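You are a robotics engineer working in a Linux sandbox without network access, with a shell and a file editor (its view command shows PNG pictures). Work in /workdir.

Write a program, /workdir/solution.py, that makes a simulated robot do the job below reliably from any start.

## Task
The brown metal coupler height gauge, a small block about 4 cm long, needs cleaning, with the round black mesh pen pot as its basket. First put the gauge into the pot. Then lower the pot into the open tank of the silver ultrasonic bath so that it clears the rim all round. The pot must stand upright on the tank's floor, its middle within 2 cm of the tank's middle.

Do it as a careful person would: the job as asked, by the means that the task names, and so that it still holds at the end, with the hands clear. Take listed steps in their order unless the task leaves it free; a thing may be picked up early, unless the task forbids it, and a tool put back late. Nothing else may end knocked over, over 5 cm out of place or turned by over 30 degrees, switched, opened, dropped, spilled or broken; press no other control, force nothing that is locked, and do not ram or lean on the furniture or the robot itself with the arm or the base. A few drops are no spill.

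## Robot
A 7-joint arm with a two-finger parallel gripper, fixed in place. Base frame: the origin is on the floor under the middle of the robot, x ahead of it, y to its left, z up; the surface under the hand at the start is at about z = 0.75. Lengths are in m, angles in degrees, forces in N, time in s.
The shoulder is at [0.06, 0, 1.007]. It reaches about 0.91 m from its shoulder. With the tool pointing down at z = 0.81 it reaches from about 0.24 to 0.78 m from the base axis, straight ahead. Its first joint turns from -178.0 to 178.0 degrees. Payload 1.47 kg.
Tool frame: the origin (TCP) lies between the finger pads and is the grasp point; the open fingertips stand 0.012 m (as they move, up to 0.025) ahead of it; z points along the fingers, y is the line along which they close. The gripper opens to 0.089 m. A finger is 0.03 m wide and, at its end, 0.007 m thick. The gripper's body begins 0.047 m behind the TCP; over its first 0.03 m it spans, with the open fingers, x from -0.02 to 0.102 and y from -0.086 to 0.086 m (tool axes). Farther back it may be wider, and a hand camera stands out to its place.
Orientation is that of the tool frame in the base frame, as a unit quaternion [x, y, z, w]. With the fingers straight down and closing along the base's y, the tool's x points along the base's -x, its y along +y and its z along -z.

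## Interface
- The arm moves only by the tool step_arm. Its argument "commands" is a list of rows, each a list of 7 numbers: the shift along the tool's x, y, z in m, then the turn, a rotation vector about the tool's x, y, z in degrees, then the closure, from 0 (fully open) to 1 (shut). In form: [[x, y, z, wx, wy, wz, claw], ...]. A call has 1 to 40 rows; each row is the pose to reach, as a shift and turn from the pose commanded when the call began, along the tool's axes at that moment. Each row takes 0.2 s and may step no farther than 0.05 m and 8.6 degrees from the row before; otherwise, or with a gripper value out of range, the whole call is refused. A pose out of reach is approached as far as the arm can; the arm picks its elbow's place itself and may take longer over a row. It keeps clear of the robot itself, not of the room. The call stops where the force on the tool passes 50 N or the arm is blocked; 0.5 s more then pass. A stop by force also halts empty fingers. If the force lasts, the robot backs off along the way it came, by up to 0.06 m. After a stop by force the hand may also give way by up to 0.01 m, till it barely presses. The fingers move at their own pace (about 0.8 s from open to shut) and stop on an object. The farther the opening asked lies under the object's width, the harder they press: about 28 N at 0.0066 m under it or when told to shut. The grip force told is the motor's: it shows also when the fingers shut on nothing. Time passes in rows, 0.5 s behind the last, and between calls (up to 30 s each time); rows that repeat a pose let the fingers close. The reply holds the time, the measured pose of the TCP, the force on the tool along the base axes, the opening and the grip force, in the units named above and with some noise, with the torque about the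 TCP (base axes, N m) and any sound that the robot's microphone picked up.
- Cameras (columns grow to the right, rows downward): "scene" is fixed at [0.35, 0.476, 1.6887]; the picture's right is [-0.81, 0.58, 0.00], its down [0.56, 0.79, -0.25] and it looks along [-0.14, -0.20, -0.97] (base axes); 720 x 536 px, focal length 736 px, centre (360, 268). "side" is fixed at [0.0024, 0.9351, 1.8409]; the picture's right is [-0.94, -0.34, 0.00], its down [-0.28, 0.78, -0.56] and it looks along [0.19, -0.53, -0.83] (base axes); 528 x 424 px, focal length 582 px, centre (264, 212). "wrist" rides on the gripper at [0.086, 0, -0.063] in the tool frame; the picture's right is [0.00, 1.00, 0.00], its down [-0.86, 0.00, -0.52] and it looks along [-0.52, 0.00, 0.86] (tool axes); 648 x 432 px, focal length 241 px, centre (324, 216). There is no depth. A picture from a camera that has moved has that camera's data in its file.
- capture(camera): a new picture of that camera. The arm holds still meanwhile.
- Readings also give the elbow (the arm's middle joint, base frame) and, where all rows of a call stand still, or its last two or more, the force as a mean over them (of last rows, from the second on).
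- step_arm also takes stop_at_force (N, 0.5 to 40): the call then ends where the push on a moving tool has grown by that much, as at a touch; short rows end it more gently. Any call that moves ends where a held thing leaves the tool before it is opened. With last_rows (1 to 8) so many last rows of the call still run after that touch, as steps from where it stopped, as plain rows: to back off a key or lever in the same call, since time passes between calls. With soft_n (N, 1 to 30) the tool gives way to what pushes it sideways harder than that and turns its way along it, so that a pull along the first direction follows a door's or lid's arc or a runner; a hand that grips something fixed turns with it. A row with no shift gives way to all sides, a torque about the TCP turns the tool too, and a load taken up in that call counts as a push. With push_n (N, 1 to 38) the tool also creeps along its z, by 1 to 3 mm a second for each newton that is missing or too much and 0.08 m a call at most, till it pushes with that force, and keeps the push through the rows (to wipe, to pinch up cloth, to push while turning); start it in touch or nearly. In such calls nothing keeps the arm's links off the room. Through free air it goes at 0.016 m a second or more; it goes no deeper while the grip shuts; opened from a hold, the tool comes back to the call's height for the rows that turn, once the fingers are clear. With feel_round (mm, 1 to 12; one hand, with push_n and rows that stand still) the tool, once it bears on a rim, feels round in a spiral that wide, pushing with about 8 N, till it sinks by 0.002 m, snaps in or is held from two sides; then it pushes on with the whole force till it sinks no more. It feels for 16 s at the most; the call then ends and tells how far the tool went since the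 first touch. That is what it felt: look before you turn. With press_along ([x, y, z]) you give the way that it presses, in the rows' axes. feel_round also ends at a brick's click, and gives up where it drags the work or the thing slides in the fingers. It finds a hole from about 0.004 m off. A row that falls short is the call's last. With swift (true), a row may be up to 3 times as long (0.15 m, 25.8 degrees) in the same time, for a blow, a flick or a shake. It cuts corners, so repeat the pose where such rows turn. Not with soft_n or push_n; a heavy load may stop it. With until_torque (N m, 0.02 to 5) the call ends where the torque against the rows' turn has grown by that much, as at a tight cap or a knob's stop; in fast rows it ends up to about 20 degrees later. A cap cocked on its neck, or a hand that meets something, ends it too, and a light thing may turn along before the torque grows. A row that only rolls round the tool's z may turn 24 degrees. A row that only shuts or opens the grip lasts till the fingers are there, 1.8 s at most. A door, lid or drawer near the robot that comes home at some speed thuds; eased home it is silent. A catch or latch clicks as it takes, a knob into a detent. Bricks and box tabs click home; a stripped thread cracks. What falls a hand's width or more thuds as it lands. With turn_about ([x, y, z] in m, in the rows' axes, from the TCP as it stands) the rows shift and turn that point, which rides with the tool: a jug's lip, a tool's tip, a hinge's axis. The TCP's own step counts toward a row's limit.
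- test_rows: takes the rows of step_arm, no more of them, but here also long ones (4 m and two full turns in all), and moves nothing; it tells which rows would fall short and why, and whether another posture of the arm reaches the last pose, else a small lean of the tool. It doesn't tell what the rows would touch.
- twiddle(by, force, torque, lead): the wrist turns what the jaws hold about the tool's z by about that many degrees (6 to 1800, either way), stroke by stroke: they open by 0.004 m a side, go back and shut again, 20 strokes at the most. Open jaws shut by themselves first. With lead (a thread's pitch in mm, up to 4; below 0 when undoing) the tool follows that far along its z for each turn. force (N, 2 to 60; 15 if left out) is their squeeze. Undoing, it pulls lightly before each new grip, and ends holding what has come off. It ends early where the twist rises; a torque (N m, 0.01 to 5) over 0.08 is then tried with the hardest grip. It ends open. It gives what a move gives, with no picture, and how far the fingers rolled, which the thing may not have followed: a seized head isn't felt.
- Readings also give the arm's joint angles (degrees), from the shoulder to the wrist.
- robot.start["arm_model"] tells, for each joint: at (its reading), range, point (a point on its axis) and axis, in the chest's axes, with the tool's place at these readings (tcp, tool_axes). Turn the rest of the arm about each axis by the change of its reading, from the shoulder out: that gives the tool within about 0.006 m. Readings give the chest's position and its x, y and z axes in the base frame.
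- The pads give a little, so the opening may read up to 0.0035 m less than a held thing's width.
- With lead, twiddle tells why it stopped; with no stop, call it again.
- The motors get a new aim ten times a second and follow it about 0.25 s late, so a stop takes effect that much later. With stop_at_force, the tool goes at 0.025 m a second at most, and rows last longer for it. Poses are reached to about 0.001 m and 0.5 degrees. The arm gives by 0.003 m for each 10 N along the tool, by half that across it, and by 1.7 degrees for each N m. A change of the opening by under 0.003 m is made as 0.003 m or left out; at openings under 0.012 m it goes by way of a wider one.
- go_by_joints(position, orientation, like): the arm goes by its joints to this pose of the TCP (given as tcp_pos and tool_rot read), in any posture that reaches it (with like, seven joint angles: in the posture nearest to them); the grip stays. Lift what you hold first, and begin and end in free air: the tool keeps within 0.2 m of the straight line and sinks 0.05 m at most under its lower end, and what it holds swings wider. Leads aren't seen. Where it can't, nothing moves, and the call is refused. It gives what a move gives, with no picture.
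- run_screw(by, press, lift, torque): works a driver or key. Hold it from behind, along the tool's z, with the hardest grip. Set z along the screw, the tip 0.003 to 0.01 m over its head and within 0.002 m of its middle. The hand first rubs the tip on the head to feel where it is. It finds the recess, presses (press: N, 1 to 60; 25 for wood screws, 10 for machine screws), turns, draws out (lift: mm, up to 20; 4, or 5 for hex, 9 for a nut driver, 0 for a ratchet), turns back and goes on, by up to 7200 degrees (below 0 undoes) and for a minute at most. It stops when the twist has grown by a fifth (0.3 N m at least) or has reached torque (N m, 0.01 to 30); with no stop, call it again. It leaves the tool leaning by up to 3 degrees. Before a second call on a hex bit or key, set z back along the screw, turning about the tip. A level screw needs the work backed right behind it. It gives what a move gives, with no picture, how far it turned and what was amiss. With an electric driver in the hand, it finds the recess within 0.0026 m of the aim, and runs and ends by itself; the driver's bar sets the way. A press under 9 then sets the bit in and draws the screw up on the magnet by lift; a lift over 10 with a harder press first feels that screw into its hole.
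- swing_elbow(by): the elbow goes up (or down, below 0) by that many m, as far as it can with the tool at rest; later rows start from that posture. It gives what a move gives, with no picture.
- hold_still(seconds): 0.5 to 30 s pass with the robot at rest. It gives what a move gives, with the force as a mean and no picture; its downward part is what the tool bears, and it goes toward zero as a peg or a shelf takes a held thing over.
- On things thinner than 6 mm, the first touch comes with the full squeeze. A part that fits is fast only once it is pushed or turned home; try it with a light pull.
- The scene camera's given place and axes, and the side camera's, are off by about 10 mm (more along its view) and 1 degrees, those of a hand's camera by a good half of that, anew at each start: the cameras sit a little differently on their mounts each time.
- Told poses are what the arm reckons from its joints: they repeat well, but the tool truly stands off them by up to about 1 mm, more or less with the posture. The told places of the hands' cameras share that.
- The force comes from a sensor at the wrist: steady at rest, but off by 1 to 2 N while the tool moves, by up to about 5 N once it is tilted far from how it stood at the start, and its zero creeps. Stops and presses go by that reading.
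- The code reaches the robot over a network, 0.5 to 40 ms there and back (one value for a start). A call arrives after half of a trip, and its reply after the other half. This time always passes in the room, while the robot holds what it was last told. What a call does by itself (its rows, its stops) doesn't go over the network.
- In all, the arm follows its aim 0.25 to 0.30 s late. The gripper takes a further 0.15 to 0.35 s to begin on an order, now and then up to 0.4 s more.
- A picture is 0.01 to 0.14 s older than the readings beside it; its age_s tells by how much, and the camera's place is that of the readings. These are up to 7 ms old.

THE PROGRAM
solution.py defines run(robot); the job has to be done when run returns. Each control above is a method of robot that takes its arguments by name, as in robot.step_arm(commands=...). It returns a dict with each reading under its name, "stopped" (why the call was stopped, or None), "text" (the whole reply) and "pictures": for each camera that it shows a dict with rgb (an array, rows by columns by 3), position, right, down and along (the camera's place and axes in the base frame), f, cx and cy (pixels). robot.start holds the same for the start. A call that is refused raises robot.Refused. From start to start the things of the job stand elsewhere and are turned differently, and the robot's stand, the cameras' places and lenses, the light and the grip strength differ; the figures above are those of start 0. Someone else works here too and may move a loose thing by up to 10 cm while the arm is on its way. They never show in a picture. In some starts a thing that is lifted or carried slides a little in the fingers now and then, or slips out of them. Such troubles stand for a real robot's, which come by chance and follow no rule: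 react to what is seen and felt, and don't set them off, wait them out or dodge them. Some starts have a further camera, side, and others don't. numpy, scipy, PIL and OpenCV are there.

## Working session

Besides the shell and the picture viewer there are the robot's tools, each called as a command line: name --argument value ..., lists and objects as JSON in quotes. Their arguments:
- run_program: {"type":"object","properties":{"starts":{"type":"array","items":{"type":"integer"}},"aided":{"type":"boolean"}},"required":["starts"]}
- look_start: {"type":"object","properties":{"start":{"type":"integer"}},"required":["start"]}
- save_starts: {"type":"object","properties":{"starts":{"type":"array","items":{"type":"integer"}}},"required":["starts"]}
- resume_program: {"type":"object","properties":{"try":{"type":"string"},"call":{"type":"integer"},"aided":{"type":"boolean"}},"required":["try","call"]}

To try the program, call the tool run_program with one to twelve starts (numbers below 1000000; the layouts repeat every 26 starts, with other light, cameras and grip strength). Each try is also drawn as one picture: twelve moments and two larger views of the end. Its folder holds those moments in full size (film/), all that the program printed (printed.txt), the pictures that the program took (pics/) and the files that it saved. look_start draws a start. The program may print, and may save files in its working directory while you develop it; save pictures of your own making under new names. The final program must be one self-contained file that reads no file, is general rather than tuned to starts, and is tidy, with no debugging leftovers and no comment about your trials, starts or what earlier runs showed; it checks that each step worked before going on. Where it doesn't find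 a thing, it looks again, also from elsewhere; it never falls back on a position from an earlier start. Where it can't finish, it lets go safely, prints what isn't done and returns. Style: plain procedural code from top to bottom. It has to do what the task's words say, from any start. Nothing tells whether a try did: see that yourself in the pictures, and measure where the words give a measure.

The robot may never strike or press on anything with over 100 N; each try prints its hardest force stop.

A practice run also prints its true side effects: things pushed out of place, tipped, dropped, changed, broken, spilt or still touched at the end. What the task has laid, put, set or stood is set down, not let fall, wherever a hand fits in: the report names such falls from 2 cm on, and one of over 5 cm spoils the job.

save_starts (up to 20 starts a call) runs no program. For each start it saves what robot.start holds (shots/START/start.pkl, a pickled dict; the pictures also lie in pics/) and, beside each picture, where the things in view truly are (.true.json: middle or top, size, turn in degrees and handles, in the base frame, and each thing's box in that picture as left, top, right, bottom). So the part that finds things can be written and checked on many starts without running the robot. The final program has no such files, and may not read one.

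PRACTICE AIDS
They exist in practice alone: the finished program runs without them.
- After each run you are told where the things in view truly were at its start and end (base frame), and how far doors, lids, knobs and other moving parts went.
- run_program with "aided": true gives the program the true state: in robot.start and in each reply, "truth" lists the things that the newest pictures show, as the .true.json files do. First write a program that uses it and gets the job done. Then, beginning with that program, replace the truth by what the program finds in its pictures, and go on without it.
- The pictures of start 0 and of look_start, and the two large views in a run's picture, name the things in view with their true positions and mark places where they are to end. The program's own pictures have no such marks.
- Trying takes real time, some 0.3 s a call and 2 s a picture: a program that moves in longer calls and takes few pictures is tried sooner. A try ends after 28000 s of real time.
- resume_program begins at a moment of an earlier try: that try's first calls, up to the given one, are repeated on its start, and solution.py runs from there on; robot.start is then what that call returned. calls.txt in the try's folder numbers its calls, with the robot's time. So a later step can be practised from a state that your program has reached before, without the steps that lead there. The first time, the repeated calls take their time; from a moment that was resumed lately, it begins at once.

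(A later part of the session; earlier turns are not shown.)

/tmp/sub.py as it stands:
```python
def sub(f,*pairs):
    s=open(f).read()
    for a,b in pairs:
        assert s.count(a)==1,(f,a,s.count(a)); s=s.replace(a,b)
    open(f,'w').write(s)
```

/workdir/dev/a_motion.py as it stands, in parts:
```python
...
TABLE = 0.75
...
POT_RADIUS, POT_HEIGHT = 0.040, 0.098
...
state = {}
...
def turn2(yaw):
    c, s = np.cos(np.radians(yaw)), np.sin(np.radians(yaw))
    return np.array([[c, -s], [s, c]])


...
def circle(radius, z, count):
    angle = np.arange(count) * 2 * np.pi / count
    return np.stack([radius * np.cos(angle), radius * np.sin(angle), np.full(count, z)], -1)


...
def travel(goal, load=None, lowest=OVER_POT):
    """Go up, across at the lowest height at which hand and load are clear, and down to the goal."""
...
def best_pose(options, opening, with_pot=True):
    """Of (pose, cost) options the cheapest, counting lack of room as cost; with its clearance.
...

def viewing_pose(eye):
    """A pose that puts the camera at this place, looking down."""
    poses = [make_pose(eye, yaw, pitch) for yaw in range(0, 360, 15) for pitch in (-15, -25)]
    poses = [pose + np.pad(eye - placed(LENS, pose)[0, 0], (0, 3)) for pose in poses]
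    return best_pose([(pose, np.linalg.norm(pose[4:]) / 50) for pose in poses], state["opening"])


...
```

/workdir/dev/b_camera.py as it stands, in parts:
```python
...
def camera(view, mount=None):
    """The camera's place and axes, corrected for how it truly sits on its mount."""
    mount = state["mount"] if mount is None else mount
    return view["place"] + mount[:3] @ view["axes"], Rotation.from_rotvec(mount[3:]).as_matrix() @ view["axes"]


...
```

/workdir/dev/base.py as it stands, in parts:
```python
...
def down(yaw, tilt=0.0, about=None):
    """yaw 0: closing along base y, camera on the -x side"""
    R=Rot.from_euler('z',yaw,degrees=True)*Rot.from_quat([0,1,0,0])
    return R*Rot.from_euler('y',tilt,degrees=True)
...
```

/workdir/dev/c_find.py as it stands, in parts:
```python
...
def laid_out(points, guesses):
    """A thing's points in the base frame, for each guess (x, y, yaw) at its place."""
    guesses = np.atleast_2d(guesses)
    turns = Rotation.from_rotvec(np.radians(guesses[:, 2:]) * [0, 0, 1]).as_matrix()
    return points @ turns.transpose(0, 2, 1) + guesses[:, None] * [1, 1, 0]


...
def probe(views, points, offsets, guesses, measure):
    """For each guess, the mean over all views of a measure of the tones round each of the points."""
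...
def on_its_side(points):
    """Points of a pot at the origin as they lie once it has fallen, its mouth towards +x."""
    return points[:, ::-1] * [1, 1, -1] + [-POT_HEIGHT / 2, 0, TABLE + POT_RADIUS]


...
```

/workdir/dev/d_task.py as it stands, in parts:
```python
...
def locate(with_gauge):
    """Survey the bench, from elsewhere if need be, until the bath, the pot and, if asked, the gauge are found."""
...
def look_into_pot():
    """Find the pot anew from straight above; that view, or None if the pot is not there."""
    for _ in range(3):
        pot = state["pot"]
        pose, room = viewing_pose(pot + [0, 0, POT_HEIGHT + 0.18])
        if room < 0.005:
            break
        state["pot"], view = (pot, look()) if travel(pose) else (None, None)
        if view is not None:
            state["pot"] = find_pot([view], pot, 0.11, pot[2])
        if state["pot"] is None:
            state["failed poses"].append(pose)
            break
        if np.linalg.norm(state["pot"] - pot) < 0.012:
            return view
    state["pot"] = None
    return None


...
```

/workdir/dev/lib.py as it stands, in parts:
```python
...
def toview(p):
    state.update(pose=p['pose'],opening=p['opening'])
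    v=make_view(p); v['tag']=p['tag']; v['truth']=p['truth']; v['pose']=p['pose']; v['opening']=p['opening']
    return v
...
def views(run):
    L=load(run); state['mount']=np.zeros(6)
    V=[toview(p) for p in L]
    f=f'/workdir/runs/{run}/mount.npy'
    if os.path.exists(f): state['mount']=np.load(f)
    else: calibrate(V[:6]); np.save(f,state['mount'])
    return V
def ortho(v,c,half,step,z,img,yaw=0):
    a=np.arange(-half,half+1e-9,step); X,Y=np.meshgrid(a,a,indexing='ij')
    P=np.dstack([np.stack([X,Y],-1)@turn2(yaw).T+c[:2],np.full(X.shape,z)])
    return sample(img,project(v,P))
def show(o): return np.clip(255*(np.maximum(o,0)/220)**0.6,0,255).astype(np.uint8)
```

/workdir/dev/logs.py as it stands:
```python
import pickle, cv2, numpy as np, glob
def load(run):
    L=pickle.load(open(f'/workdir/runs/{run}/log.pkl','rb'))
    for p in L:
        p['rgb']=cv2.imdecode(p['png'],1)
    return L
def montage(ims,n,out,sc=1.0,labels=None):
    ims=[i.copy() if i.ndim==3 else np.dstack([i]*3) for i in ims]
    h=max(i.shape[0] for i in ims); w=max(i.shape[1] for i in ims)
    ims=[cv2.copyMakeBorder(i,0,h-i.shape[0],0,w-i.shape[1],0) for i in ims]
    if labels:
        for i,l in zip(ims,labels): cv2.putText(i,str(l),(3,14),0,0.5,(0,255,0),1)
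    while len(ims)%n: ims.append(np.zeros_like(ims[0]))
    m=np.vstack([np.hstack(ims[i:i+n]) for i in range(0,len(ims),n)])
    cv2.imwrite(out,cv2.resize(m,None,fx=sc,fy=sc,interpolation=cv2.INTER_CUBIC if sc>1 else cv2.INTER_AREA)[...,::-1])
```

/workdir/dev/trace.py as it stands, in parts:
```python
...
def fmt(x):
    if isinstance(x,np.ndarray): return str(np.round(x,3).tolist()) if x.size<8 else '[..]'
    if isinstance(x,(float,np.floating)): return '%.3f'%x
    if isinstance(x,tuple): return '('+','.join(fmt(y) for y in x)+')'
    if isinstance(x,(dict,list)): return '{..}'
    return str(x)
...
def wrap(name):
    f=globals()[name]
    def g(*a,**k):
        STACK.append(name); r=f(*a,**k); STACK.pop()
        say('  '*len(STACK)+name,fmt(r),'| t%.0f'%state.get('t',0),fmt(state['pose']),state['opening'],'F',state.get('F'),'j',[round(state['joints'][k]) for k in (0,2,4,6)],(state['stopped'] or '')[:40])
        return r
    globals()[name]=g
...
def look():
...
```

```bash
cd /workdir && cat dev/lib.py dev/trace.py build.sh dev/t_w.py dev/t_w3.py; ls; ls runs 2>/dev/null | tail -20
```

```text
import sys, time, pickle, glob, os
sys.path.insert(0,'/workdir/dev')
from logs import *
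for _f in sorted(glob.glob('/workdir/dev/[a-d]_*.py')):
    exec(compile(open(_f).read(),_f,'exec'))
def toview(p):
    state.update(pose=p['pose'],opening=p['opening'])
    v=make_view(p); v['tag']=p['tag']; v['truth']=p['truth']; v['pose']=p['pose']; v['opening']=p['opening']
    return v
def tr(v):
    T=v['truth']; b=T['bath']; t=T['pen pot']; g=T['brown height gauge']
    return np.array([*b['top'][:2],b['yaw']+90]),np.array([*t['centre'][:2],t['foot_top_z'][0]]),np.array([*g['centre'][:2],g['yaw']])
np.set_printoptions(precision=4,suppress=True,linewidth=170)
RUNS=sorted([os.path.basename(os.path.dirname(f)) for f in glob.glob('/workdir/runs/*/log.pkl')],key=lambda r:(int(r.split('start')[1]),r))
def views(run):
    L=load(run); state['mount']=np.zeros(6)
    V=[toview(p) for p in L]
    f=f'/workdir/runs/{run}/mount.npy'
    if os.path.exists(f): state['mount']=np.load(f)
    else: calibrate(V[:6]); np.save(f,state['mount'])
    return V
def ortho(v,c,half,step,z,img,yaw=0):
    a=np.arange(-half,half+1e-9,step); X,Y=np.meshgrid(a,a,indexing='ij')
    P=np.dstack([np.stack([X,Y],-1)@turn2(yaw).T+c[:2],np.full(X.shape,z)])
    return sample(img,project(v,P))
def show(o): return np.clip(255*(np.maximum(o,0)/220)**0.6,0,255).astype(np.uint8)


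# ---- development tracing (not part of the final program)
import pickle, time
LOG=[]; TR={}; TXT=open('trace.txt','w')
def say(*a): print(*a,file=TXT,flush=True)
def fmt(x):
    if isinstance(x,np.ndarray): return str(np.round(x,3).tolist()) if x.size<8 else '[..]'
    if isinstance(x,(float,np.floating)): return '%.3f'%x
    if isinstance(x,tuple): return '('+','.join(fmt(y) for y in x)+')'
    if isinstance(x,(dict,list)): return '{..}'
    return str(x)
STACK=[]
def wrap(name):
    f=globals()[name]
    def g(*a,**k):
        STACK.append(name); r=f(*a,**k); STACK.pop()
        say('  '*len(STACK)+name,fmt(r),'| t%.0f'%state.get('t',0),fmt(state['pose']),state['opening'],'F',state.get('F'),'j',[round(state['joints'][k]) for k in (0,2,4,6)],(state['stopped'] or '')[:40])
        return r
    globals()[name]=g
for n in 'locate look_into_pot pot_is_still_there lower_to set_down take_gauge release_in_pot put_gauge_in_pot take_pot put_down let_go stand_pot_up find_fallen_pot fallen_grip close_on move_pot_aside lower_pot_into_tank find_bath find_pot find_gauge find_bottle gauge_is_still_there pot_holds_gauge narrow_grip fetching_grip pot_grip release_pose free_spot travel grip'.split(): wrap(n)
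_note=note
def note(r):
    _note(r); state['t']=r['time_s']; state['F']=r['grasp_force']
    for k in r:
        if 'reach' in k: say('   SHORT',r[k])
    if r['stopped']: say('   STOP',r['stopped'][:100],fmt(state['pose']),r['ft_force'])
    if r['stopped'] and 'left' in r['stopped']: print('slip at',fmt(state['pose']),STACK[:1])
    if 'thud' in r['text']: say('   THUD')
def look():
    r=state['robot'].capture(camera='wrist')
    for t in r.get('truth') or []: TR[t['name']]=t
    p=dict(r['pictures']['wrist']); v=make_view(p); rgb=p.pop('rgb')
    p.update(tag='survey' if STACK[-1]=='locate' else STACK[-1],png=cv2.imencode('.png',rgb)[1],pose=state['pose'].copy(),opening=state['opening'],truth={k:dict(x) for k,x in TR.items()},belief={k:state[k] for k in ('bath','pot','gauge','bottle','fallen')})
    LOG.append(p); pickle.dump(LOG,open('log.pkl','wb'))
    if TR and p['tag']!='survey':
        g=TR.get('brown height gauge',{}); q=TR.get('pen pot',{}); say('      truth g',g.get('centre'),g.get('yaw'),g.get('tilt'),'p',q.get('centre'),q.get('tilt'))
    return v
#!/bin/sh
cd /workdir
cat dev/a_motion.py dev/b_camera.py dev/c_find.py dev/d_task.py $@ > solution.py && python -c "import ast;ast.parse(open('solution.py').read())" && wc -l solution.py
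exec(open('/workdir/dev/lib.py').read())
out=[]
for run in RUNS:
    if int(run[:3])<13: continue
    L=load(run)
    if not any(p['truth'] and 60<p['truth'].get('pen pot',{}).get('tilt',0)<120 for p in L): continue
    V=views(run); S=[i for i,v in enumerate(V) if v['tag']=='survey']
    for gi in [S[i:i+6] for i in range(0,len(S)-5,6)]:
        vs=[V[i] for i in gi]; t=vs[-1]['truth']['pen pot']
        if not 60<t.get('tilt',0)<120 or t['centre'][2]>0.81: continue
        for v in vs: v['tones']=v['tones'].astype(np.float32)
        out.append(dict(run=run,gi=gi,t=t,g=vs[-1]['truth']['brown height gauge'],b=tr(vs[-1])[0],mount=state['mount'].copy()))
        print(run,gi[0],t['centre'],t['yaw'],t['tilt'],[k for k in t])if len(out)<2 else 0
pickle.dump(out,open('/workdir/dev/fallen.pkl','wb')); print(len(out),sorted({o['run'] for o in out}))
exec(open('/workdir/dev/lib.py').read())
import inspect
src=open('/workdir/dev/c_find.py').read(); a=src.index('def find_fallen_pot'); b=src.index('def table_map')
exec(src[a:b].replace('return pot + [0, 0, 180 * (mouth_ahead < 0)] if fit > 0.54 else None','return pot,fit,mouth_ahead'))
O=pickle.load(open('dev/fallen.pkl','rb')); ims=[]; last=None; labels=[]
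for k,o in enumerate(O):
    if o['run']!=last: V=views(o['run']); last=o['run']
    vs=[V[i] for i in o['gi']]; c=np.array(o['t']['centre'])
    pot,fit,m=find_fallen_pot(vs,c,0.024); o.update(pot=pot,fit=fit,m=m)
    best=min(vs,key=lambda v:np.linalg.norm(v['place'][:2]-c[:2])+ (sample(v['free'],project(v,c[None]))[0]<0.5))
    ims.append(show(ortho(best,pot,0.08,0.001,0.79,best['rgb'],pot[2]-90))); labels.append('%d %.2f %.2f'%(k,fit,m))
pickle.dump(O,open('dev/fallen.pkl','wb')); montage(ims,9,'m.png',labels=labels)
build.sh
cat.py
dev
handview.py
m.png
m1.png
m2.png
m3.png
maps.py
mont.py
pics
runs
shots
solution.py
start0
tab.py
028_start56
028_start57
028_start58
028_start59
028_start60
028_start61
028_start62
028_start63
029_start59
029_start61
029_start64
029_start65
029_start66
029_start67
029_start68
029_start69
030_start70
030_start71
030_start72
030_start73
```

```bash
cd /workdir && cat > dev/t_x.py <<'EOF'
exec(open('/workdir/dev/lib.py').read())
O=pickle.load(open('dev/fallen.pkl','rb')); last=None; D=[]
for k,o in enumerate(O):
    if o['run']!=last: V=views(o['run']); last=o['run']
    vs=[V[i] for i in o['gi']]
    truth=-1 if k in (9,29) else np.sign(o['m'])
    pot=o['pot']+[0,0,180*(truth<0)]
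    for v in vs:
        v['place'],v['axes']=camera(v)
    D.append(dict(k=k,run=o['run'],pot=pot,vs=[{a:(v[a].astype(np.float16) if a in('rgb','tones','free') else v[a]) for a in ('rgb','tones','free','place','axes','f','centre')} for v in vs],t=o['t']))
    for v in vs: pass
    V=views(o['run'])
pickle.dump(D,open('/tmp/fallenD.pkl','wb'))
EOF
time python dev/t_x.py; ls -la /tmp/fallenD.pkl
```

```text
Still running in the background as job /tmp/bash_jobs.1000/cc92dd781fa6 (pid 6758).
```

```bash
cd /workdir && kill -- -$(cat /tmp/bash_jobs.1000/cc92dd781fa6/pid); cat > dev/t_x.py <<'EOF'
exec(open('/workdir/dev/lib.py').read())
O=pickle.load(open('dev/fallen.pkl','rb')); last=None; D=[]
for k,o in enumerate(O):
    if o['run']!=last: L=load(o['run']); last=o['run']
    state['mount']=o['mount']
    vs=[toview(L[i]) for i in o['gi']]
    truth=-1 if k in (9,29) else np.sign(o['m'])
    pot=o['pot']+[0,0,180*(truth<0)]
    for v in vs:
        v['place'],v['axes']=camera(v)
    D.append(dict(k=k,run=o['run'],pot=pot,vs=[{a:(v[a].astype(np.float16) if a in('rgb','tones','free') else v[a]) for a in ('rgb','tones','free','place','axes','f','centre')} for v in vs],t=o['t']))
pickle.dump(D,open('/tmp/fallenD.pkl','wb'))
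EOF
time python dev/t_x.py; ls -la /tmp/fallenD.pkl; free -m
```

```text
-rw-r--r-- 1 agent agent 665210823 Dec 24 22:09 /tmp/fallenD.pkl
               total        used        free      shared  buff/cache   available
Mem:            3984         523        2464          13        1224        3461
Swap:              0           0           0
real	0m9.910s
user	0m7.430s
sys	0m1.684s
```

```bash
cd /workdir && cat > dev/t_x2.py <<'EOF'
exec(open('/workdir/dev/lib.py').read())
D=pickle.load(open('/tmp/fallenD.pkl','rb')); state['mount']=np.zeros(6)
ims=[];labels=[]
for k in (29,9,12,19,23,28):
    d=D[k]
    for v in d['vs']:
        ims.append(show(ortho(v,d['pot'],0.09,0.00075,0.79,v['rgb'].astype(np.float32)*(0.5+0.5*v['free'][...,None].astype(np.float32)),d['pot'][2]-90)))
        s=np.array([*d['pot'][:2],0.79])-v['place']; labels.append('%d %.2f'%(k,(s[:2]@turn2(d['pot'][2]))[0]/np.linalg.norm(s)))
montage(ims,6,'m.png',labels=labels)
EOF
python dev/t_x2.py
```

```text
(no output)
```

View /workdir/m.png

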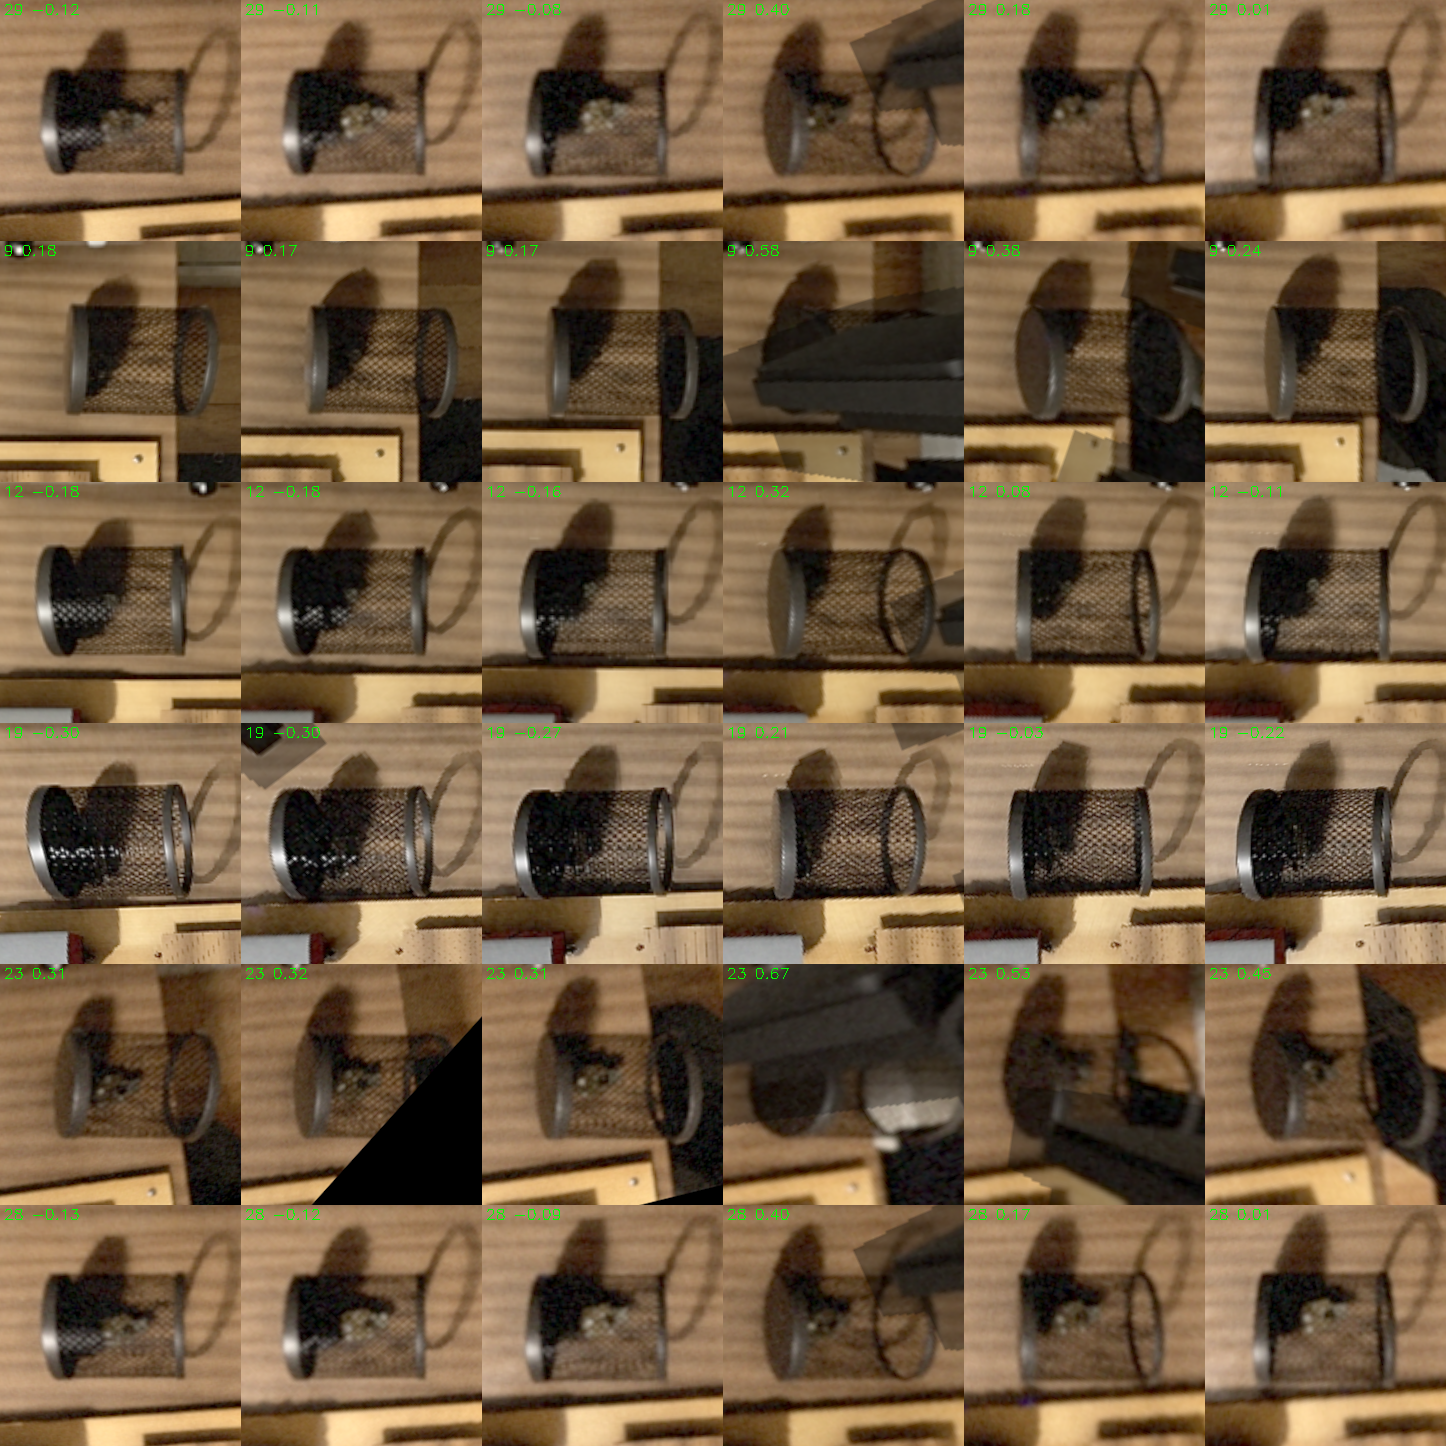

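```bash
cd /workdir && cat > dev/t_x3.py <<'EOF'
exec(open('/workdir/dev/lib.py').read())
D=pickle.load(open('/tmp/fallenD.pkl','rb')); state['mount']=np.zeros(6)
import matplotlib; matplotlib.use('Agg'); import matplotlib.pyplot as plt
fig,ax=plt.subplots(2,1,figsize=(14,10))
R=[]
for d in D:
    vs=[{a:(b.astype(np.float32) if a in('rgb','tones','free') else b) for a,b in v.items()} for v in d['vs']]
    pot=d['pot']; G=np.array([pot,pot+[0,0,180]])
    def arc(r,z,a0,a1,n=16):
        a=np.radians(np.linspace(a0,a1,n)); return on_its_side(np.stack([r*np.cos(a),r*np.sin(a),np.full(n,z)],-1))
    f=[]
    lo=arc(0.039,POT_HEIGHT-0.002,-50,50)
    for up in (0.02,0.035):
        s=probe(vs,lo,[0,np.array([0,0,up])],G,lambda a,b:np.tanh((b-a)[...,0]/0.3)); f.append(s[0]-s[1])
    s=probe(vs,lo,[0,np.array([0,0,0.03])],G,lambda a,b:np.tanh((b-a)[...,1]/0.3)); f.append(s[0]-s[1])
    # valley along axis
    for g in (0.005,0.007):
        e=np.array([g,0,0])
        s=probe(vs,lo,[0,e,-e],G,lambda a,b,c:np.tanh((np.minimum(b,c)-a)[...,0]/0.3)); f.append(s[0]-s[1])
    disc=on_its_side(np.vstack([circle(0.012,POT_HEIGHT-0.002,12),circle(0.024,POT_HEIGHT-0.002,24)]))
    for ch in (0,1):
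        s=probe(vs,disc,[0],G,lambda a:a[...,ch]); f.append(s[0]-s[1])
    top=arc(0.04,POT_HEIGHT-0.0065,130,230)
    s=probe(vs,top,[0,np.array([0.004,0,0])],G,lambda a,b:np.tanh(np.linalg.norm(a-b,axis=-1)/0.3)); f.append(s[0]-s[1])
    s=probe(vs,top,[0,np.array([0.004,0,0]),np.array([-0.004,0,0])],G,lambda a,b,c:np.tanh(np.linalg.norm(a-b,axis=-1)/0.3)-np.tanh(np.linalg.norm(a-c,axis=-1)/0.3)); f.append(s[0]-s[1])
    end, aside = np.array([POT_HEIGHT, 0, 0]), np.array([0, 0.003, 0])
    f.append(probe(vs, on_its_side(circle(0.02, 0, 48)), [0, aside, end, end + aside], pot,lambda a, b, c, d: (np.tanh(abs(c - d) / 0.15) - np.tanh(abs(a - b) / 0.15))[..., 0])[0])
    print('%2d'%d['k'],d['run'],np.round(f,2)); R.append(f)
    zs=np.arange(-0.01,0.11,0.001)
    for ch in (0,1): ax[ch].plot(zs,[probe(vs,arc(0.04,z,140,220),[0],pot,lambda a:a[...,ch])[0] for z in zs])
R=np.array(R); print(R.min(0)); print(R.mean(0)/R.std(0))
plt.savefig('m.png',dpi=80)
EOF
python dev/t_x3.py
```

```text
Traceback (most recent call last):
  File "/workdir/dev/t_x3.py", line 3, in <module>
    import matplotlib; matplotlib.use('Agg'); import matplotlib.pyplot as plt
    ^^^^^^^^^^^^^^^^^
ModuleNotFoundError: No module named 'matplotlib'
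```

```bash
cd /workdir && sed -i '/matplotlib/d;/plt\./d;/ax\[ch\]/d;/zs=np.arange/d' dev/t_x3.py && python dev/t_x3.py
```

```text
 0 013_start33 [ 0.55  0.56  0.44  0.7   0.85  0.66  0.29  0.06 -0.08  0.06]
 1 013_start33 [-0.23 -0.25 -0.12 -0.91 -1.02  0.93  0.32  0.33  0.22  0.06]
 2 013_start33 [ 0.43  0.42  0.54  0.33  0.41  1.14  0.31  0.06 -0.02  0.09]
 3 013_start33 [-0.35 -0.36 -0.35 -0.43 -0.5   0.46  0.27  0.43  0.47  0.14]
 4 013_start34 [ 0.24  0.04  0.41 -0.36 -0.29  0.76  0.36  0.39  0.29  0.28]
 5 013_start34 [-0.03 -0.08  0.12 -0.23 -0.12  0.45  0.39  0.3   0.25  0.24]
 6 013_start34 [ 0.08 -0.01  0.32 -0.67 -0.66  1.04  0.5   0.47  0.55  0.25]
 7 013_start34 [-0.28 -0.55  0.22 -0.71 -0.62  0.45  0.39  0.37  0.53  0.1 ]
 8 019_start34 [ 0.21 -0.04  0.42 -0.39 -0.3   0.75  0.34  0.38  0.29  0.25]
 9 019_start34 [-0.74 -0.66 -0.87 -0.65 -0.36 -0.9  -0.51 -0.2   0.27 -0.03]
10 019_start34 [ 0.09  0.11  0.94 -0.22 -0.1  -0.2  -0.07  0.34  0.27  0.32]
11 021_start34 [ 0.22  0.01  0.37 -0.39 -0.32  0.77  0.37  0.39  0.31  0.24]
12 021_start34 [ 0.06 -0.17 -0.25  0.    0.45  0.21  0.39  0.25  0.25  0.06]
13 023_start49 [ 0.08 -0.16  0.14  0.    0.17  0.69  0.19  0.07  0.14  0.04]
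14 023_start49 [ 0.08 -0.09 -0.12 -0.18  0.08  0.63  0.24  0.15  0.26  0.05]
15 023_start49 [0.3  0.32 0.11 0.54 0.65 1.03 0.48 0.21 0.28 0.05]
16 023_start49 [ 0.08  0.03 -0.08 -0.22  0.09  1.06  0.5   0.34  0.46  0.13]
17 023_start49 [-0.19  0.13 -0.15 -0.32 -0.41  1.17  0.55 -0.22 -0.69  0.16]
18 028_start55 [ 0.39  0.44  0.36  0.42  0.44  1.04  0.1   0.01 -0.37  0.25]
19 028_start55 [-0.29 -0.1  -0.21 -0.4  -0.09  0.53  0.34  0.28  0.34  0.03]
20 028_start59 [-0.01 -0.12  0.17 -0.25 -0.06  0.47  0.33  0.27  0.2   0.21]
21 028_start59 [ 0.23  0.35 -0.18 -0.09  0.44  0.89  0.53  0.29  0.39  0.11]
22 030_start70 [-0.49 -0.23 -0.54 -0.4  -0.14 -0.7  -0.37 -0.12  0.04  0.09]
23 030_start70 [ 0.42  0.42 -0.34  0.39  0.71 -0.27 -0.39  0.02  0.1   0.03]
24 030_start70 [-0.65 -0.45 -0.66 -0.59 -0.41 -0.75 -0.35 -0.04  0.19  0.06]
25 030_start70 [ 0.35  0.43 -0.36  0.41  0.78 -0.29 -0.38  0.01  0.08  0.07]
26 030_start70 [-0.45 -0.17 -0.5  -0.4  -0.14 -0.69 -0.31 -0.14 -0.02  0.16]
27 030_start70 [ 0.44  0.43  0.17  0.77  0.57 -0.24 -0.41 -0.01 -0.29  0.11]
28 030_start70 [ 0.22 -0.01  0.    0.19  0.4   0.2   0.4   0.12  0.15  0.05]
29 030_start70 [0.2  0.05 0.04 0.25 0.46 0.16 0.4  0.13 0.13 0.01]
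30 030_start73 [ 0.19  0.02  0.45 -0.41 -0.33  0.75  0.27  0.37  0.33  0.29]
31 030_start73 [ 0.25  0.31 -0.03 -0.29  0.01  1.35  0.79  0.22  0.34  0.33]
32 030_start73 [ 0.26  0.27 -0.12 -0.23  0.05  1.44  0.77  0.24  0.39  0.31]
[-0.7444 -0.6565 -0.8691 -0.9146 -1.023  -0.9043 -0.5104 -0.2196 -0.6933 -0.0346]
[ 0.1557  0.0928  0.0252 -0.3436  0.0459  0.7192  0.6079  0.9223  0.7167  1.3655]
```

```bash
cd /workdir && head -12 runs/030_start70/calls.txt; python - <<'EOF'
import pickle,re
O=pickle.load(open('/workdir/dev/fallen.pkl','rb'))
for k,o in enumerate(O):
    L=[l for l in open('/workdir/runs/%s/calls.txt'%o['run']) if 'capture' in l]
    print(k,o['run'],L[o['gi'][-1]].strip()[:40],[round(x,3) for x in o['t']['centre']],round(o['pot'][2]),round(o['fit'],2))
EOF
cat dev/p_moved.py
```

```text
1 1.0 s step_arm
2 2.5 s step_arm
3 4.9 s step_arm
4 4.9 s capture
5 7.3 s step_arm
6 7.3 s capture
7 9.7 s step_arm
8 9.7 s capture
9 11.4 s go_by_joints
10 15.1 s step_arm
11 15.2 s capture
12 17.7 s step_arm
0 013_start33 53 106.8 s capture [0.29, 0.465, 0.789] -86 0.69
1 013_start33 68 134.5 s capture [0.29, 0.465, 0.789] -86 0.67
2 013_start33 83 161.8 s capture [0.29, 0.465, 0.789] -86 0.73
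3 013_start33 98 190.2 s capture [0.29, 0.465, 0.789] -82 0.63
4 013_start34 78 158.0 s capture [0.302, 0.506, 0.789] 80 0.71
5 013_start34 93 185.8 s capture [0.302, 0.506, 0.789] 80 0.68
6 013_start34 108 213.5 s capture [0.302, 0.506, 0.789] 80 0.77
7 013_start34 123 242.1 s capture [0.302, 0.506, 0.789] 80 0.64
8 019_start34 14 19.2 s capture [0.302, 0.506, 0.789] 80 0.73
9 019_start34 34 66.4 s capture [0.259, 0.346, 0.789] 90 0.47
10 019_start34 48 100.5 s capture [0.259, 0.346, 0.789] -90 0.64
11 021_start34 14 19.2 s capture [0.302, 0.506, 0.789] 80 0.72
12 021_start34 34 66.4 s capture [0.257, 0.494, 0.789] -90 0.65
13 023_start49 136 276.4 s capture [0.324, 0.642, 0.789] -24 0.8
14 023_start49 158 330.9 s capture [0.32, 0.637, 0.789] -28 0.81
15 023_start49 183 398.3 s capture [0.26, 0.628, 0.789] -90 0.66
16 023_start49 207 462.7 s capture [0.263, 0.625, 0.789] -92 0.73
17 023_start49 231 522.5 s capture [0.237, 0.629, 0.789] -88 0.68
18 028_start55 82 163.9 s capture [0.312, 0.54, 0.789] -86 0.76
19 028_start55 108 239.2 s capture [0.294, 0.541, 0.789] 88 0.67
20 028_start59 108 220.3 s capture [0.284, 0.455, 0.789] 78 0.72
21 028_start59 135 295.8 s capture [0.265, 0.605, 0.789] -88 0.78
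22 030_start70 223 432.7 s capture [0.222, 0.353, 0.789] 80 0.56
23 030_start70 240 469.5 s capture [0.222, 0.353, 0.789] 82 0.61
24 030_start70 259 515.2 s capture [0.222, 0.353, 0.789] 82 0.55
25 030_start70 276 552.9 s capture [0.222, 0.353, 0.789] 82 0.61
26 030_start70 299 606.8 s capture [0.218, 0.353, 0.789] 82 0.55
27 030_start70 316 643.4 s capture [0.218, 0.353, 0.789] 82 0.57
28 030_start70 342 705.5 s capture [0.22, 0.465, 0.789] -94 0.77
29 030_start70 366 762.7 s capture [0.218, 0.463, 0.789] 86 0.71
30 030_start73 62 111.0 s capture [0.334, 0.517, 0.789] -94 0.72
31 030_start73 91 190.3 s capture [0.331, 0.677, 0.789] -92 0.78
32 030_start73 117 255.3 s capture [0.306, 0.679, 0.789] -90 0.75

_rel=release_in_pot; SPOOF=[1]
def release_in_pot():
    if SPOOF:
        SPOOF.pop(); g=state['gauge']; far=int(round(g[0]*100))%2
        state['pot']=state['pot']+[0,0.16 if far else 0.08,0]; print('spoof far',far)
    return _rel()
```

```bash
cd /workdir && cat > /tmp/e1.py <<'EOF'
exec(open('/tmp/sub.py').read())
sub('dev/a_motion.py',
('''def viewing_pose(eye):
    """A pose that puts the camera at this place, looking down."""
''','''def viewing_pose(eye, target):
    """A pose that puts the camera at this place, looking down, with the fingers not before the target."""
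'''),
('''    return best_pose([(pose, np.linalg.norm(pose[4:]) / 50) for pose in poses], state["opening"])
''','''    options = [(pose, np.linalg.norm(pose[4:]) / 50 + 20 * max(((target - eye)[:2] @ turn2(pose[3]))[0], 0))
               for pose in poses]
    return best_pose(options, state["opening"])
'''))
sub('dev/d_task.py',('viewing_pose(pot + [0, 0, POT_HEIGHT + 0.18])','viewing_pose(pot + [0, 0, POT_HEIGHT + 0.18], pot)'))
EOF
python /tmp/e1.py; cat > dev/p_ends.py <<'EOF'

def ends():
    fallen=state['fallen']
    for along,h in ((-0.13,0.22),(0,0.22),(0.13,0.22)):
        eye=laid_out(np.array([[along,0,TABLE+h]]),fallen)[0,0]
        pose,room=viewing_pose(eye,fallen)
        print(along,fmt(pose),room)
        if room>0.005 and travel(pose): look()
wrap('ends')
def do_job():
    locate(False); print(state['fallen'])
    if state['fallen'] is not None: ends()
EOF
./build.sh dev/trace.py dev/p_ends.py
```

```text
1070 solution.py
```

resume_program --try "030_start70" --call 366 --aided true

```text
start 70: the program ran to its end; ended at 810 s after 21 calls; force stops 0; side effects: pen pot tipped; pen pot was let fall 4 cm into its place; picture: runs/031_start70/film.png
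truly, at the start (base frame, m): brown height gauge middle [0.221, 0.6, 0.756], turned 64.0 degrees; pen pot middle [0.245, 0.51, 0.799], turned 162.0 degrees; bath top [0.426, 0.421, 0.81], turned -93.0 degrees; wheelset middle [0.034, 0.465, 0.768], turned -59.0 degrees; wheelset middle [0.044, 0.524, 0.768], turned -102.0 degrees; wheelset middle [0.036, 0.542, 0.768], turned -86.0 degrees; flat wagon middle [0.11, 0.42, 0.772], turned -90.0 degrees; goods van middle [0.11, 0.57, 0.787], turned -90.0 degrees; track rubber middle [-0.18, 0.46, 0.76], turned -75.0 degrees; open wagon middle [-0.04, 0.68, 0.785], turned -90.0 degrees
truly, at the end (base frame, m): brown height gauge middle [0.219, 0.464, 0.76], turned -83.0 degrees; pen pot middle [0.218, 0.463, 0.789], turned 176.0 degrees; bath top [0.426, 0.421, 0.81], turned -93.0 degrees; flat wagon middle [0.11, 0.42, 0.772], turned -90.0 degrees; wheelset middle [0.034, 0.465, 0.768], turned -59.0 degrees; ultrasonic bath timer knob middle [0.328, 0.393, 0.782], turned to 0.0 degrees (shut 0.0, open 270.0); wheelset middle [0.044, 0.524, 0.768], turned -102.0 degrees; goods van middle [0.11, 0.57, 0.787], turned -90.0 degrees; wheelset middle [0.036, 0.542, 0.768], turned -86.0 degrees; ultrasonic bath middle [0.426, 0.421, 0.84], turned -93.0 degrees; track rubber middle [-0.18, 0.46, 0.76], turned -75.0 degrees; open wagon axle middle [-0.04, 0.654, 0.775], turned to -0.0 degrees (shut 0.0, open 360.0); open wagon middle [-0.04, 0.68, 0.785], turned -90.0 degrees; wash bottle middle [0.429, 0.655, 0.855], turned 180.0 degrees; direction slider middle [0.051, 0.76, 0.815], slid to 0.018 (shut 0.0, open 0.018); throttle power key middle [0.091, 0.77, 0.81], slid to -0.0 (shut 0.0, open 0.002)
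truly, parts that move: ultrasonic bath timer knob turns from 0 (shut) to 270 (open) degrees: 0 at the start, 0 to 0 on the way, 0 at the end; label printer power button slides from 0 (shut) to 2 (open) mm: -0 at the start, -0 to -0 on the way, -0 at the end; throttle power key slides from 0 (shut) to 2 (open) mm: -0 at the start, -0 to -0 on the way, -0 at the end; direction slider slides from 0 (shut) to 18 (open) mm: 18 at the start, 18 to 18 on the way, 18 at the end; speed knob turns from 0 (shut) to 270 (open) degrees: 0 at the start, 0 to 0 on the way, 0 at the end; ultrasonic bath power button slides from 0 (shut) to 2 (open) mm: -0 at the start, -0 to -0 on the way, -0 at the end; open wagon axle turns from 0 (shut) to 360 (open) degrees: -0 at the start, -0 to -0 on the way, -0 at the end
[  0.217   0.461 -94.   ]
-0.13 [0.162, 0.608, 0.887, -195.0, 14.489, -3.882] 0.08373272177624647
0 [0.153, 0.478, 0.887, -195.0, 14.489, -3.882] 0.08373272177624648
0.13 [0.141, 0.331, 0.887, -180.0, 15.0, -0.0] 0.08373272177624648
Done: the gauge is in the pot, and the pot stands in the middle of the tank.
```

resume_program --try "030_start70" --call 223 --aided true

```text
start 70: the program ran to its end; ended at 522 s after 39 calls; force stops 0; side effects: pen pot tipped; pen pot was dropped, not set down; pen pot was let fall 8 cm into its place; picture: runs/032_start70/film.png
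truly, at the start (base frame, m): brown height gauge middle [0.221, 0.6, 0.756], turned 64.0 degrees; pen pot middle [0.245, 0.51, 0.799], turned 162.0 degrees; bath top [0.426, 0.421, 0.81], turned -93.0 degrees; wheelset middle [0.034, 0.465, 0.768], turned -59.0 degrees; wheelset middle [0.044, 0.524, 0.768], turned -102.0 degrees; wheelset middle [0.036, 0.542, 0.768], turned -86.0 degrees; flat wagon middle [0.11, 0.42, 0.772], turned -90.0 degrees; goods van middle [0.11, 0.57, 0.787], turned -90.0 degrees; track rubber middle [-0.18, 0.46, 0.76], turned -75.0 degrees; open wagon middle [-0.04, 0.68, 0.785], turned -90.0 degrees
truly, at the end (base frame, m): brown height gauge middle [0.223, 0.353, 0.76], turned -89.0 degrees; pen pot middle [0.222, 0.353, 0.789], turned 171.0 degrees; bath top [0.426, 0.421, 0.81], turned -93.0 degrees; flat wagon middle [0.11, 0.42, 0.772], turned -90.0 degrees; ultrasonic bath timer knob middle [0.328, 0.393, 0.782], turned to 0.0 degrees (shut 0.0, open 270.0); wheelset middle [0.034, 0.465, 0.768], turned -59.0 degrees; wheelset middle [0.044, 0.524, 0.768], turned -102.0 degrees; wheelset middle [0.036, 0.542, 0.768], turned -86.0 degrees; ultrasonic bath middle [0.426, 0.421, 0.84], turned -93.0 degrees; goods van middle [0.11, 0.57, 0.787], turned -90.0 degrees; track rubber middle [-0.18, 0.46, 0.76], turned -75.0 degrees
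truly, parts that move: ultrasonic bath timer knob turns from 0 (shut) to 270 (open) degrees: 0 at the start, 0 to 0 on the way, 0 at the end; label printer power button slides from 0 (shut) to 2 (open) mm: -0 at the start, -0 to -0 on the way, -0 at the end; throttle power key slides from 0 (shut) to 2 (open) mm: -0 at the start, -0 to -0 on the way, -0 at the end; direction slider slides from 0 (shut) to 18 (open) mm: 18 at the start, 18 to 18 on the way, 18 at the end; speed knob turns from 0 (shut) to 270 (open) degrees: 0 at the start, 0 to 0 on the way, 0 at the end; ultrasonic bath power button slides from 0 (shut) to 2 (open) mm: -0 at the start, -0 to -0 on the way, -0 at the end
[2.21e-01 3.55e-01 2.62e+02]
-0.13 [0.175, 0.501, 0.887, -195.0, 14.489, -3.882] 0.08348659593860694
0 [0.157, 0.372, 0.887, -195.0, 14.489, -3.882] 0.08348659593860694
0.13 [0.136, 0.226, 0.887, -180.0, 15.0, -0.0] 0.08348659593860694
Done: the gauge is in the pot, and the pot stands in the middle of the tank.
```

resume_program --try "019_start34" --call 34 --aided true

```text
start 34: the program ran to its end; ended at 88 s after 15 calls; force stops 0; side effects: none; picture: runs/033_start34/film.png
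truly, at the start (base frame, m): brown height gauge middle [0.3, 0.672, 0.756], turned 115.0 degrees; pen pot middle [0.288, 0.405, 0.799], turned -142.0 degrees; bath top [0.447, 0.465, 0.81], turned -90.0 degrees; ultrasonic bath power button middle [0.357, 0.37, 0.776], slid to -0.0 (shut 0.0, open 0.002); ultrasonic bath middle [0.447, 0.465, 0.84], turned -90.0 degrees
truly, at the end (base frame, m): brown height gauge middle [0.317, 0.604, 0.756], turned 144.0 degrees; pen pot middle [0.288, 0.405, 0.799], turned -142.0 degrees; bath top [0.447, 0.465, 0.81], turned -90.0 degrees; ultrasonic bath middle [0.447, 0.465, 0.84], turned -90.0 degrees; ultrasonic bath timer knob middle [0.351, 0.431, 0.782], turned to 0.0 degrees (shut 0.0, open 270.0); ultrasonic bath power button middle [0.357, 0.37, 0.776], slid to -0.0 (shut 0.0, open 0.002); flat wagon middle [0.16, 0.42, 0.772], turned -90.0 degrees; goods van middle [0.16, 0.57, 0.787], turned -90.0 degrees; wheelset middle [0.084, 0.465, 0.768], turned -59.0 degrees; wheelset middle [0.094, 0.524, 0.768], turned -102.0 degrees; wheelset middle [0.086, 0.542, 0.768], turned -86.0 degrees; wash bottle middle [0.479, 0.655, 0.855], turned 180.0 degrees; ultrasonic bath plug middle [0.627, 0.59, 0.86], turned -90.0 degrees
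truly, parts that move: ultrasonic bath power button slides from 0 (shut) to 2 (open) mm: -0 at the start, -0 to -0 on the way, -0 at the end; ultrasonic bath timer knob turns from 0 (shut) to 270 (open) degrees: 0 at the start, 0 to 0 on the way, 0 at the end; label printer power button slides from 0 (shut) to 2 (open) mm: -0 at the start, -0 to -0 on the way, -0 at the end; throttle power key slides from 0 (shut) to 2 (open) mm: -0 at the start, -0 to -0 on the way, -0 at the end; direction slider slides from 0 (shut) to 18 (open) mm: 18 at the start, 18 to 18 on the way, 18 at the end
None
Done: the gauge is in the pot, and the pot stands in the middle of the tank.
```

resume_program --try "023_start49" --call 136 --aided true

```text
start 49: the program ran to its end; ended at 321 s after 19 calls; force stops 0; side effects: pen pot tipped; pen pot was dropped, not set down; pen pot was let fall 6 cm into its place; picture: runs/034_start49/film.png
truly, at the start (base frame, m): brown height gauge middle [0.319, 0.559, 0.756], turned -104.0 degrees; pen pot middle [0.25, 0.47, 0.799], turned 69.0 degrees; bath top [0.447, 0.465, 0.81], turned -90.0 degrees; ultrasonic bath middle [0.447, 0.465, 0.84], turned -90.0 degrees; ultrasonic bath power button middle [0.357, 0.37, 0.776], slid to -0.0 (shut 0.0, open 0.002); ultrasonic bath timer knob middle [0.351, 0.431, 0.782], turned to 0.0 degrees (shut 0.0, open 270.0)
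truly, at the end (base frame, m): brown height gauge middle [0.3, 0.647, 0.763], turned -97.0 degrees; pen pot middle [0.324, 0.642, 0.789], turned 65.0 degrees; bath top [0.447, 0.465, 0.81], turned -90.0 degrees; direction slider middle [0.101, 0.76, 0.815], slid to 0.018 (shut 0.0, open 0.018); throttle power key middle [0.141, 0.77, 0.81], slid to -0.0 (shut 0.0, open 0.002); goods van middle [0.16, 0.57, 0.787], turned -90.0 degrees; open wagon middle [0.01, 0.68, 0.785], turned -90.0 degrees; speed knob middle [0.121, 0.838, 0.818], turned to 0.0 degrees (shut 0.0, open 270.0); wheelset middle [0.086, 0.542, 0.768], turned -86.0 degrees; wheelset middle [0.094, 0.524, 0.768], turned -102.0 degrees; wheelset middle [0.084, 0.465, 0.768], turned -59.0 degrees; model shunter middle [0.01, 0.865, 0.794], turned -90.0 degrees; flat wagon middle [0.16, 0.42, 0.772], turned -90.0 degrees; sponge middle [0.27, 0.93, 0.766]; throttle cord middle [0.425, 0.741, 0.761]; wash bottle middle [0.479, 0.655, 0.855], turned 180.0 degrees
truly, parts that move: ultrasonic bath power button slides from 0 (shut) to 2 (open) mm: -0 at the start, -0 to -0 on the way, -0 at the end; ultrasonic bath timer knob turns from 0 (shut) to 270 (open) degrees: 0 at the start, 0 to 0 on the way, 0 at the end; direction slider slides from 0 (shut) to 18 (open) mm: 18 at the start, 18 to 18 on the way, 18 at the end; label printer power button slides from 0 (shut) to 2 (open) mm: -0 at the start, -0 to -0 on the way, -0 at the end; throttle power key slides from 0 (shut) to 2 (open) mm: -0 at the start, -0 to -0 on the way, -0 at the end; speed knob turns from 0 (shut) to 270 (open) degrees: 0 at the start, 0 to 0 on the way, 0 at the end
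[  0.324   0.641 156.   ]
-0.13 [0.443, 0.521, 0.887, -90.0, 0.0, 15.0] -0.009838294646309587
0 [0.26, 0.624, 0.887, -165.0, 14.489, 3.882] 0.05634699894152359
0.13 [0.141, 0.677, 0.887, -165.0, 14.489, 3.882] 0.08367038054052343
Done: the gauge is in the pot, and the pot stands in the middle of the tank.
```

resume_program --try "028_start55" --call 108 --aided true

```text
start 55: the program ran to its end; ended at 287 s after 21 calls; force stops 0; side effects: pen pot tipped; picture: runs/035_start55/film.png
truly, at the start (base frame, m): brown height gauge middle [0.318, 0.625, 0.756], turned -78.0 degrees; pen pot middle [0.319, 0.437, 0.799], turned -141.0 degrees; bath top [0.497, 0.515, 0.81], turned -90.0 degrees; flat wagon middle [0.21, 0.47, 0.772], turned -90.0 degrees; ultrasonic bath power button middle [0.407, 0.42, 0.776], slid to -0.0 (shut 0.0, open 0.002); ultrasonic bath timer knob middle [0.401, 0.481, 0.782], turned to 0.0 degrees (shut 0.0, open 270.0); ultrasonic bath middle [0.497, 0.515, 0.84], turned -90.0 degrees; wheelset middle [0.134, 0.515, 0.768], turned -59.0 degrees; goods van middle [0.21, 0.62, 0.787], turned -90.0 degrees; wheelset middle [0.144, 0.574, 0.768], turned -102.0 degrees; wheelset middle [0.136, 0.592, 0.768], turned -86.0 degrees
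truly, at the end (base frame, m): brown height gauge middle [0.287, 0.566, 0.764], turned -170.0 degrees; pen pot middle [0.294, 0.541, 0.789], turned -2.0 degrees; bath top [0.497, 0.515, 0.81], turned -90.0 degrees; flat wagon middle [0.21, 0.47, 0.772], turned -90.0 degrees; wheelset middle [0.134, 0.515, 0.768], turned -59.0 degrees; wheelset middle [0.144, 0.574, 0.768], turned -102.0 degrees; ultrasonic bath timer knob middle [0.401, 0.481, 0.782], turned to 0.0 degrees (shut 0.0, open 270.0); goods van middle [0.21, 0.62, 0.787], turned -90.0 degrees; wheelset middle [0.136, 0.592, 0.768], turned -86.0 degrees; ultrasonic bath middle [0.497, 0.515, 0.84], turned -90.0 degrees; track rubber middle [-0.08, 0.51, 0.76], turned -75.0 degrees; open wagon axle middle [0.06, 0.704, 0.775], turned to -0.0 degrees (shut 0.0, open 360.0); open wagon middle [0.06, 0.73, 0.785], turned -90.0 degrees; direction slider middle [0.151, 0.81, 0.815], slid to 0.018 (shut 0.0, open 0.018); throttle power key middle [0.191, 0.82, 0.81], slid to -0.0 (shut 0.0, open 0.002); wash bottle middle [0.529, 0.705, 0.855], turned 180.0 degrees
truly, parts that move: ultrasonic bath power button slides from 0 (shut) to 2 (open) mm: -0 at the start, -0 to -0 on the way, -0 at the end; ultrasonic bath timer knob turns from 0 (shut) to 270 (open) degrees: 0 at the start, 0 to 0 on the way, 0 at the end; throttle power key slides from 0 (shut) to 2 (open) mm: -0 at the start, -0 to -0 on the way, -0 at the end; direction slider slides from 0 (shut) to 18 (open) mm: 18 at the start, 18 to 18 on the way, 18 at the end; speed knob turns from 0 (shut) to 270 (open) degrees: 0 at the start, 0 to 0 on the way, 0 at the end; label printer power button slides from 0 (shut) to 2 (open) mm: -0 at the start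, -0 to -0 on the way, -0 at the end; model shunter axle turns from 0 (shut) to 360 (open) degrees: 0 at the start, 0 to 0 on the way, 0 at the end; open wagon axle turns from 0 (shut) to 360 (open) degrees: -0 at the start, -0 to -0 on the way, -0 at the end
[  0.293   0.541 268.   ]
-0.13 [0.231, 0.671, 0.887, -180.0, 15.0, -0.0] 0.08360857616978039
0 [0.226, 0.541, 0.887, -180.0, 15.0, -0.0] 0.08360857616978039
0.13 [0.222, 0.411, 0.887, -180.0, 15.0, -0.0] 0.08360857616978039
Done: the gauge is in the pot, and the pot stands in the middle of the tank.
```

resume_program --try "030_start73" --call 91 --aided true

```text
start 73: the program ran to its end; ended at 239 s after 22 calls; force stops 0; side effects: pen pot tipped; picture: runs/036_start73/film.png
truly, at the start (base frame, m): brown height gauge middle [0.3, 0.693, 0.756], turned -169.0 degrees; pen pot middle [0.326, 0.423, 0.799], turned 170.0 degrees; bath top [0.497, 0.515, 0.81], turned -90.0 degrees; ultrasonic bath power button middle [0.407, 0.421, 0.776], slid to -0.0 (shut 0.0, open 0.002); ultrasonic bath timer knob middle [0.401, 0.481, 0.782], turned to 0.0 degrees (shut 0.0, open 270.0); ultrasonic bath middle [0.497, 0.515, 0.84], turned -90.0 degrees; flat wagon middle [0.21, 0.47, 0.772], turned -90.0 degrees
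truly, at the end (base frame, m): brown height gauge middle [0.324, 0.688, 0.76], turned -94.0 degrees; pen pot middle [0.331, 0.677, 0.789], turned -1.0 degrees; bath top [0.497, 0.515, 0.81], turned -90.0 degrees; flat wagon middle [0.21, 0.47, 0.772], turned -90.0 degrees; ultrasonic bath timer knob middle [0.401, 0.481, 0.782], turned to 0.0 degrees (shut 0.0, open 270.0); ultrasonic bath power button middle [0.407, 0.421, 0.776], slid to -0.0 (shut 0.0, open 0.002); goods van middle [0.21, 0.62, 0.787], turned -90.0 degrees; wheelset middle [0.134, 0.515, 0.768], turned -59.0 degrees; wheelset middle [0.144, 0.574, 0.768], turned -102.0 degrees; ultrasonic bath middle [0.497, 0.515, 0.84], turned -90.0 degrees; wheelset middle [0.136, 0.592, 0.768], turned -86.0 degrees; wash bottle middle [0.529, 0.705, 0.855], turned 180.0 degrees; open wagon middle [0.06, 0.73, 0.785], turned -90.0 degrees; throttle power key middle [0.191, 0.82, 0.81], slid to -0.0 (shut 0.0, open 0.002); direction slider middle [0.151, 0.81, 0.815], slid to 0.018 (shut 0.0, open 0.018); throttle cord middle [0.474, 0.791, 0.761]
truly, parts that move: ultrasonic bath power button slides from 0 (shut) to 2 (open) mm: -0 at the start, -0 to -0 on the way, -0 at the end; ultrasonic bath timer knob turns from 0 (shut) to 270 (open) degrees: 0 at the start, 0 to 0 on the way, 0 at the end; throttle power key slides from 0 (shut) to 2 (open) mm: -0 at the start, -0 to -0 on the way, -0 at the end; direction slider slides from 0 (shut) to 18 (open) mm: 18 at the start, 18 to 18 on the way, 18 at the end; label printer power button slides from 0 (shut) to 2 (open) mm: -0 at the start, -0 to -0 on the way, -0 at the end; speed knob turns from 0 (shut) to 270 (open) degrees: 0 at the start, 0 to 0 on the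 way, 0 at the end
[  0.33    0.674 -92.   ]
-0.13 [0.309, 0.759, 0.877, -120.0, 12.5, 21.651] 0.07284557062901813
0 [0.297, 0.616, 0.887, -120.0, 7.5, 12.99] 0.05288987336023318
0.13 [0.292, 0.486, 0.887, -120.0, 7.5, 12.99] 0.05742680793155827
Done: the gauge is in the pot, and the pot stands in the middle of the tank.
```

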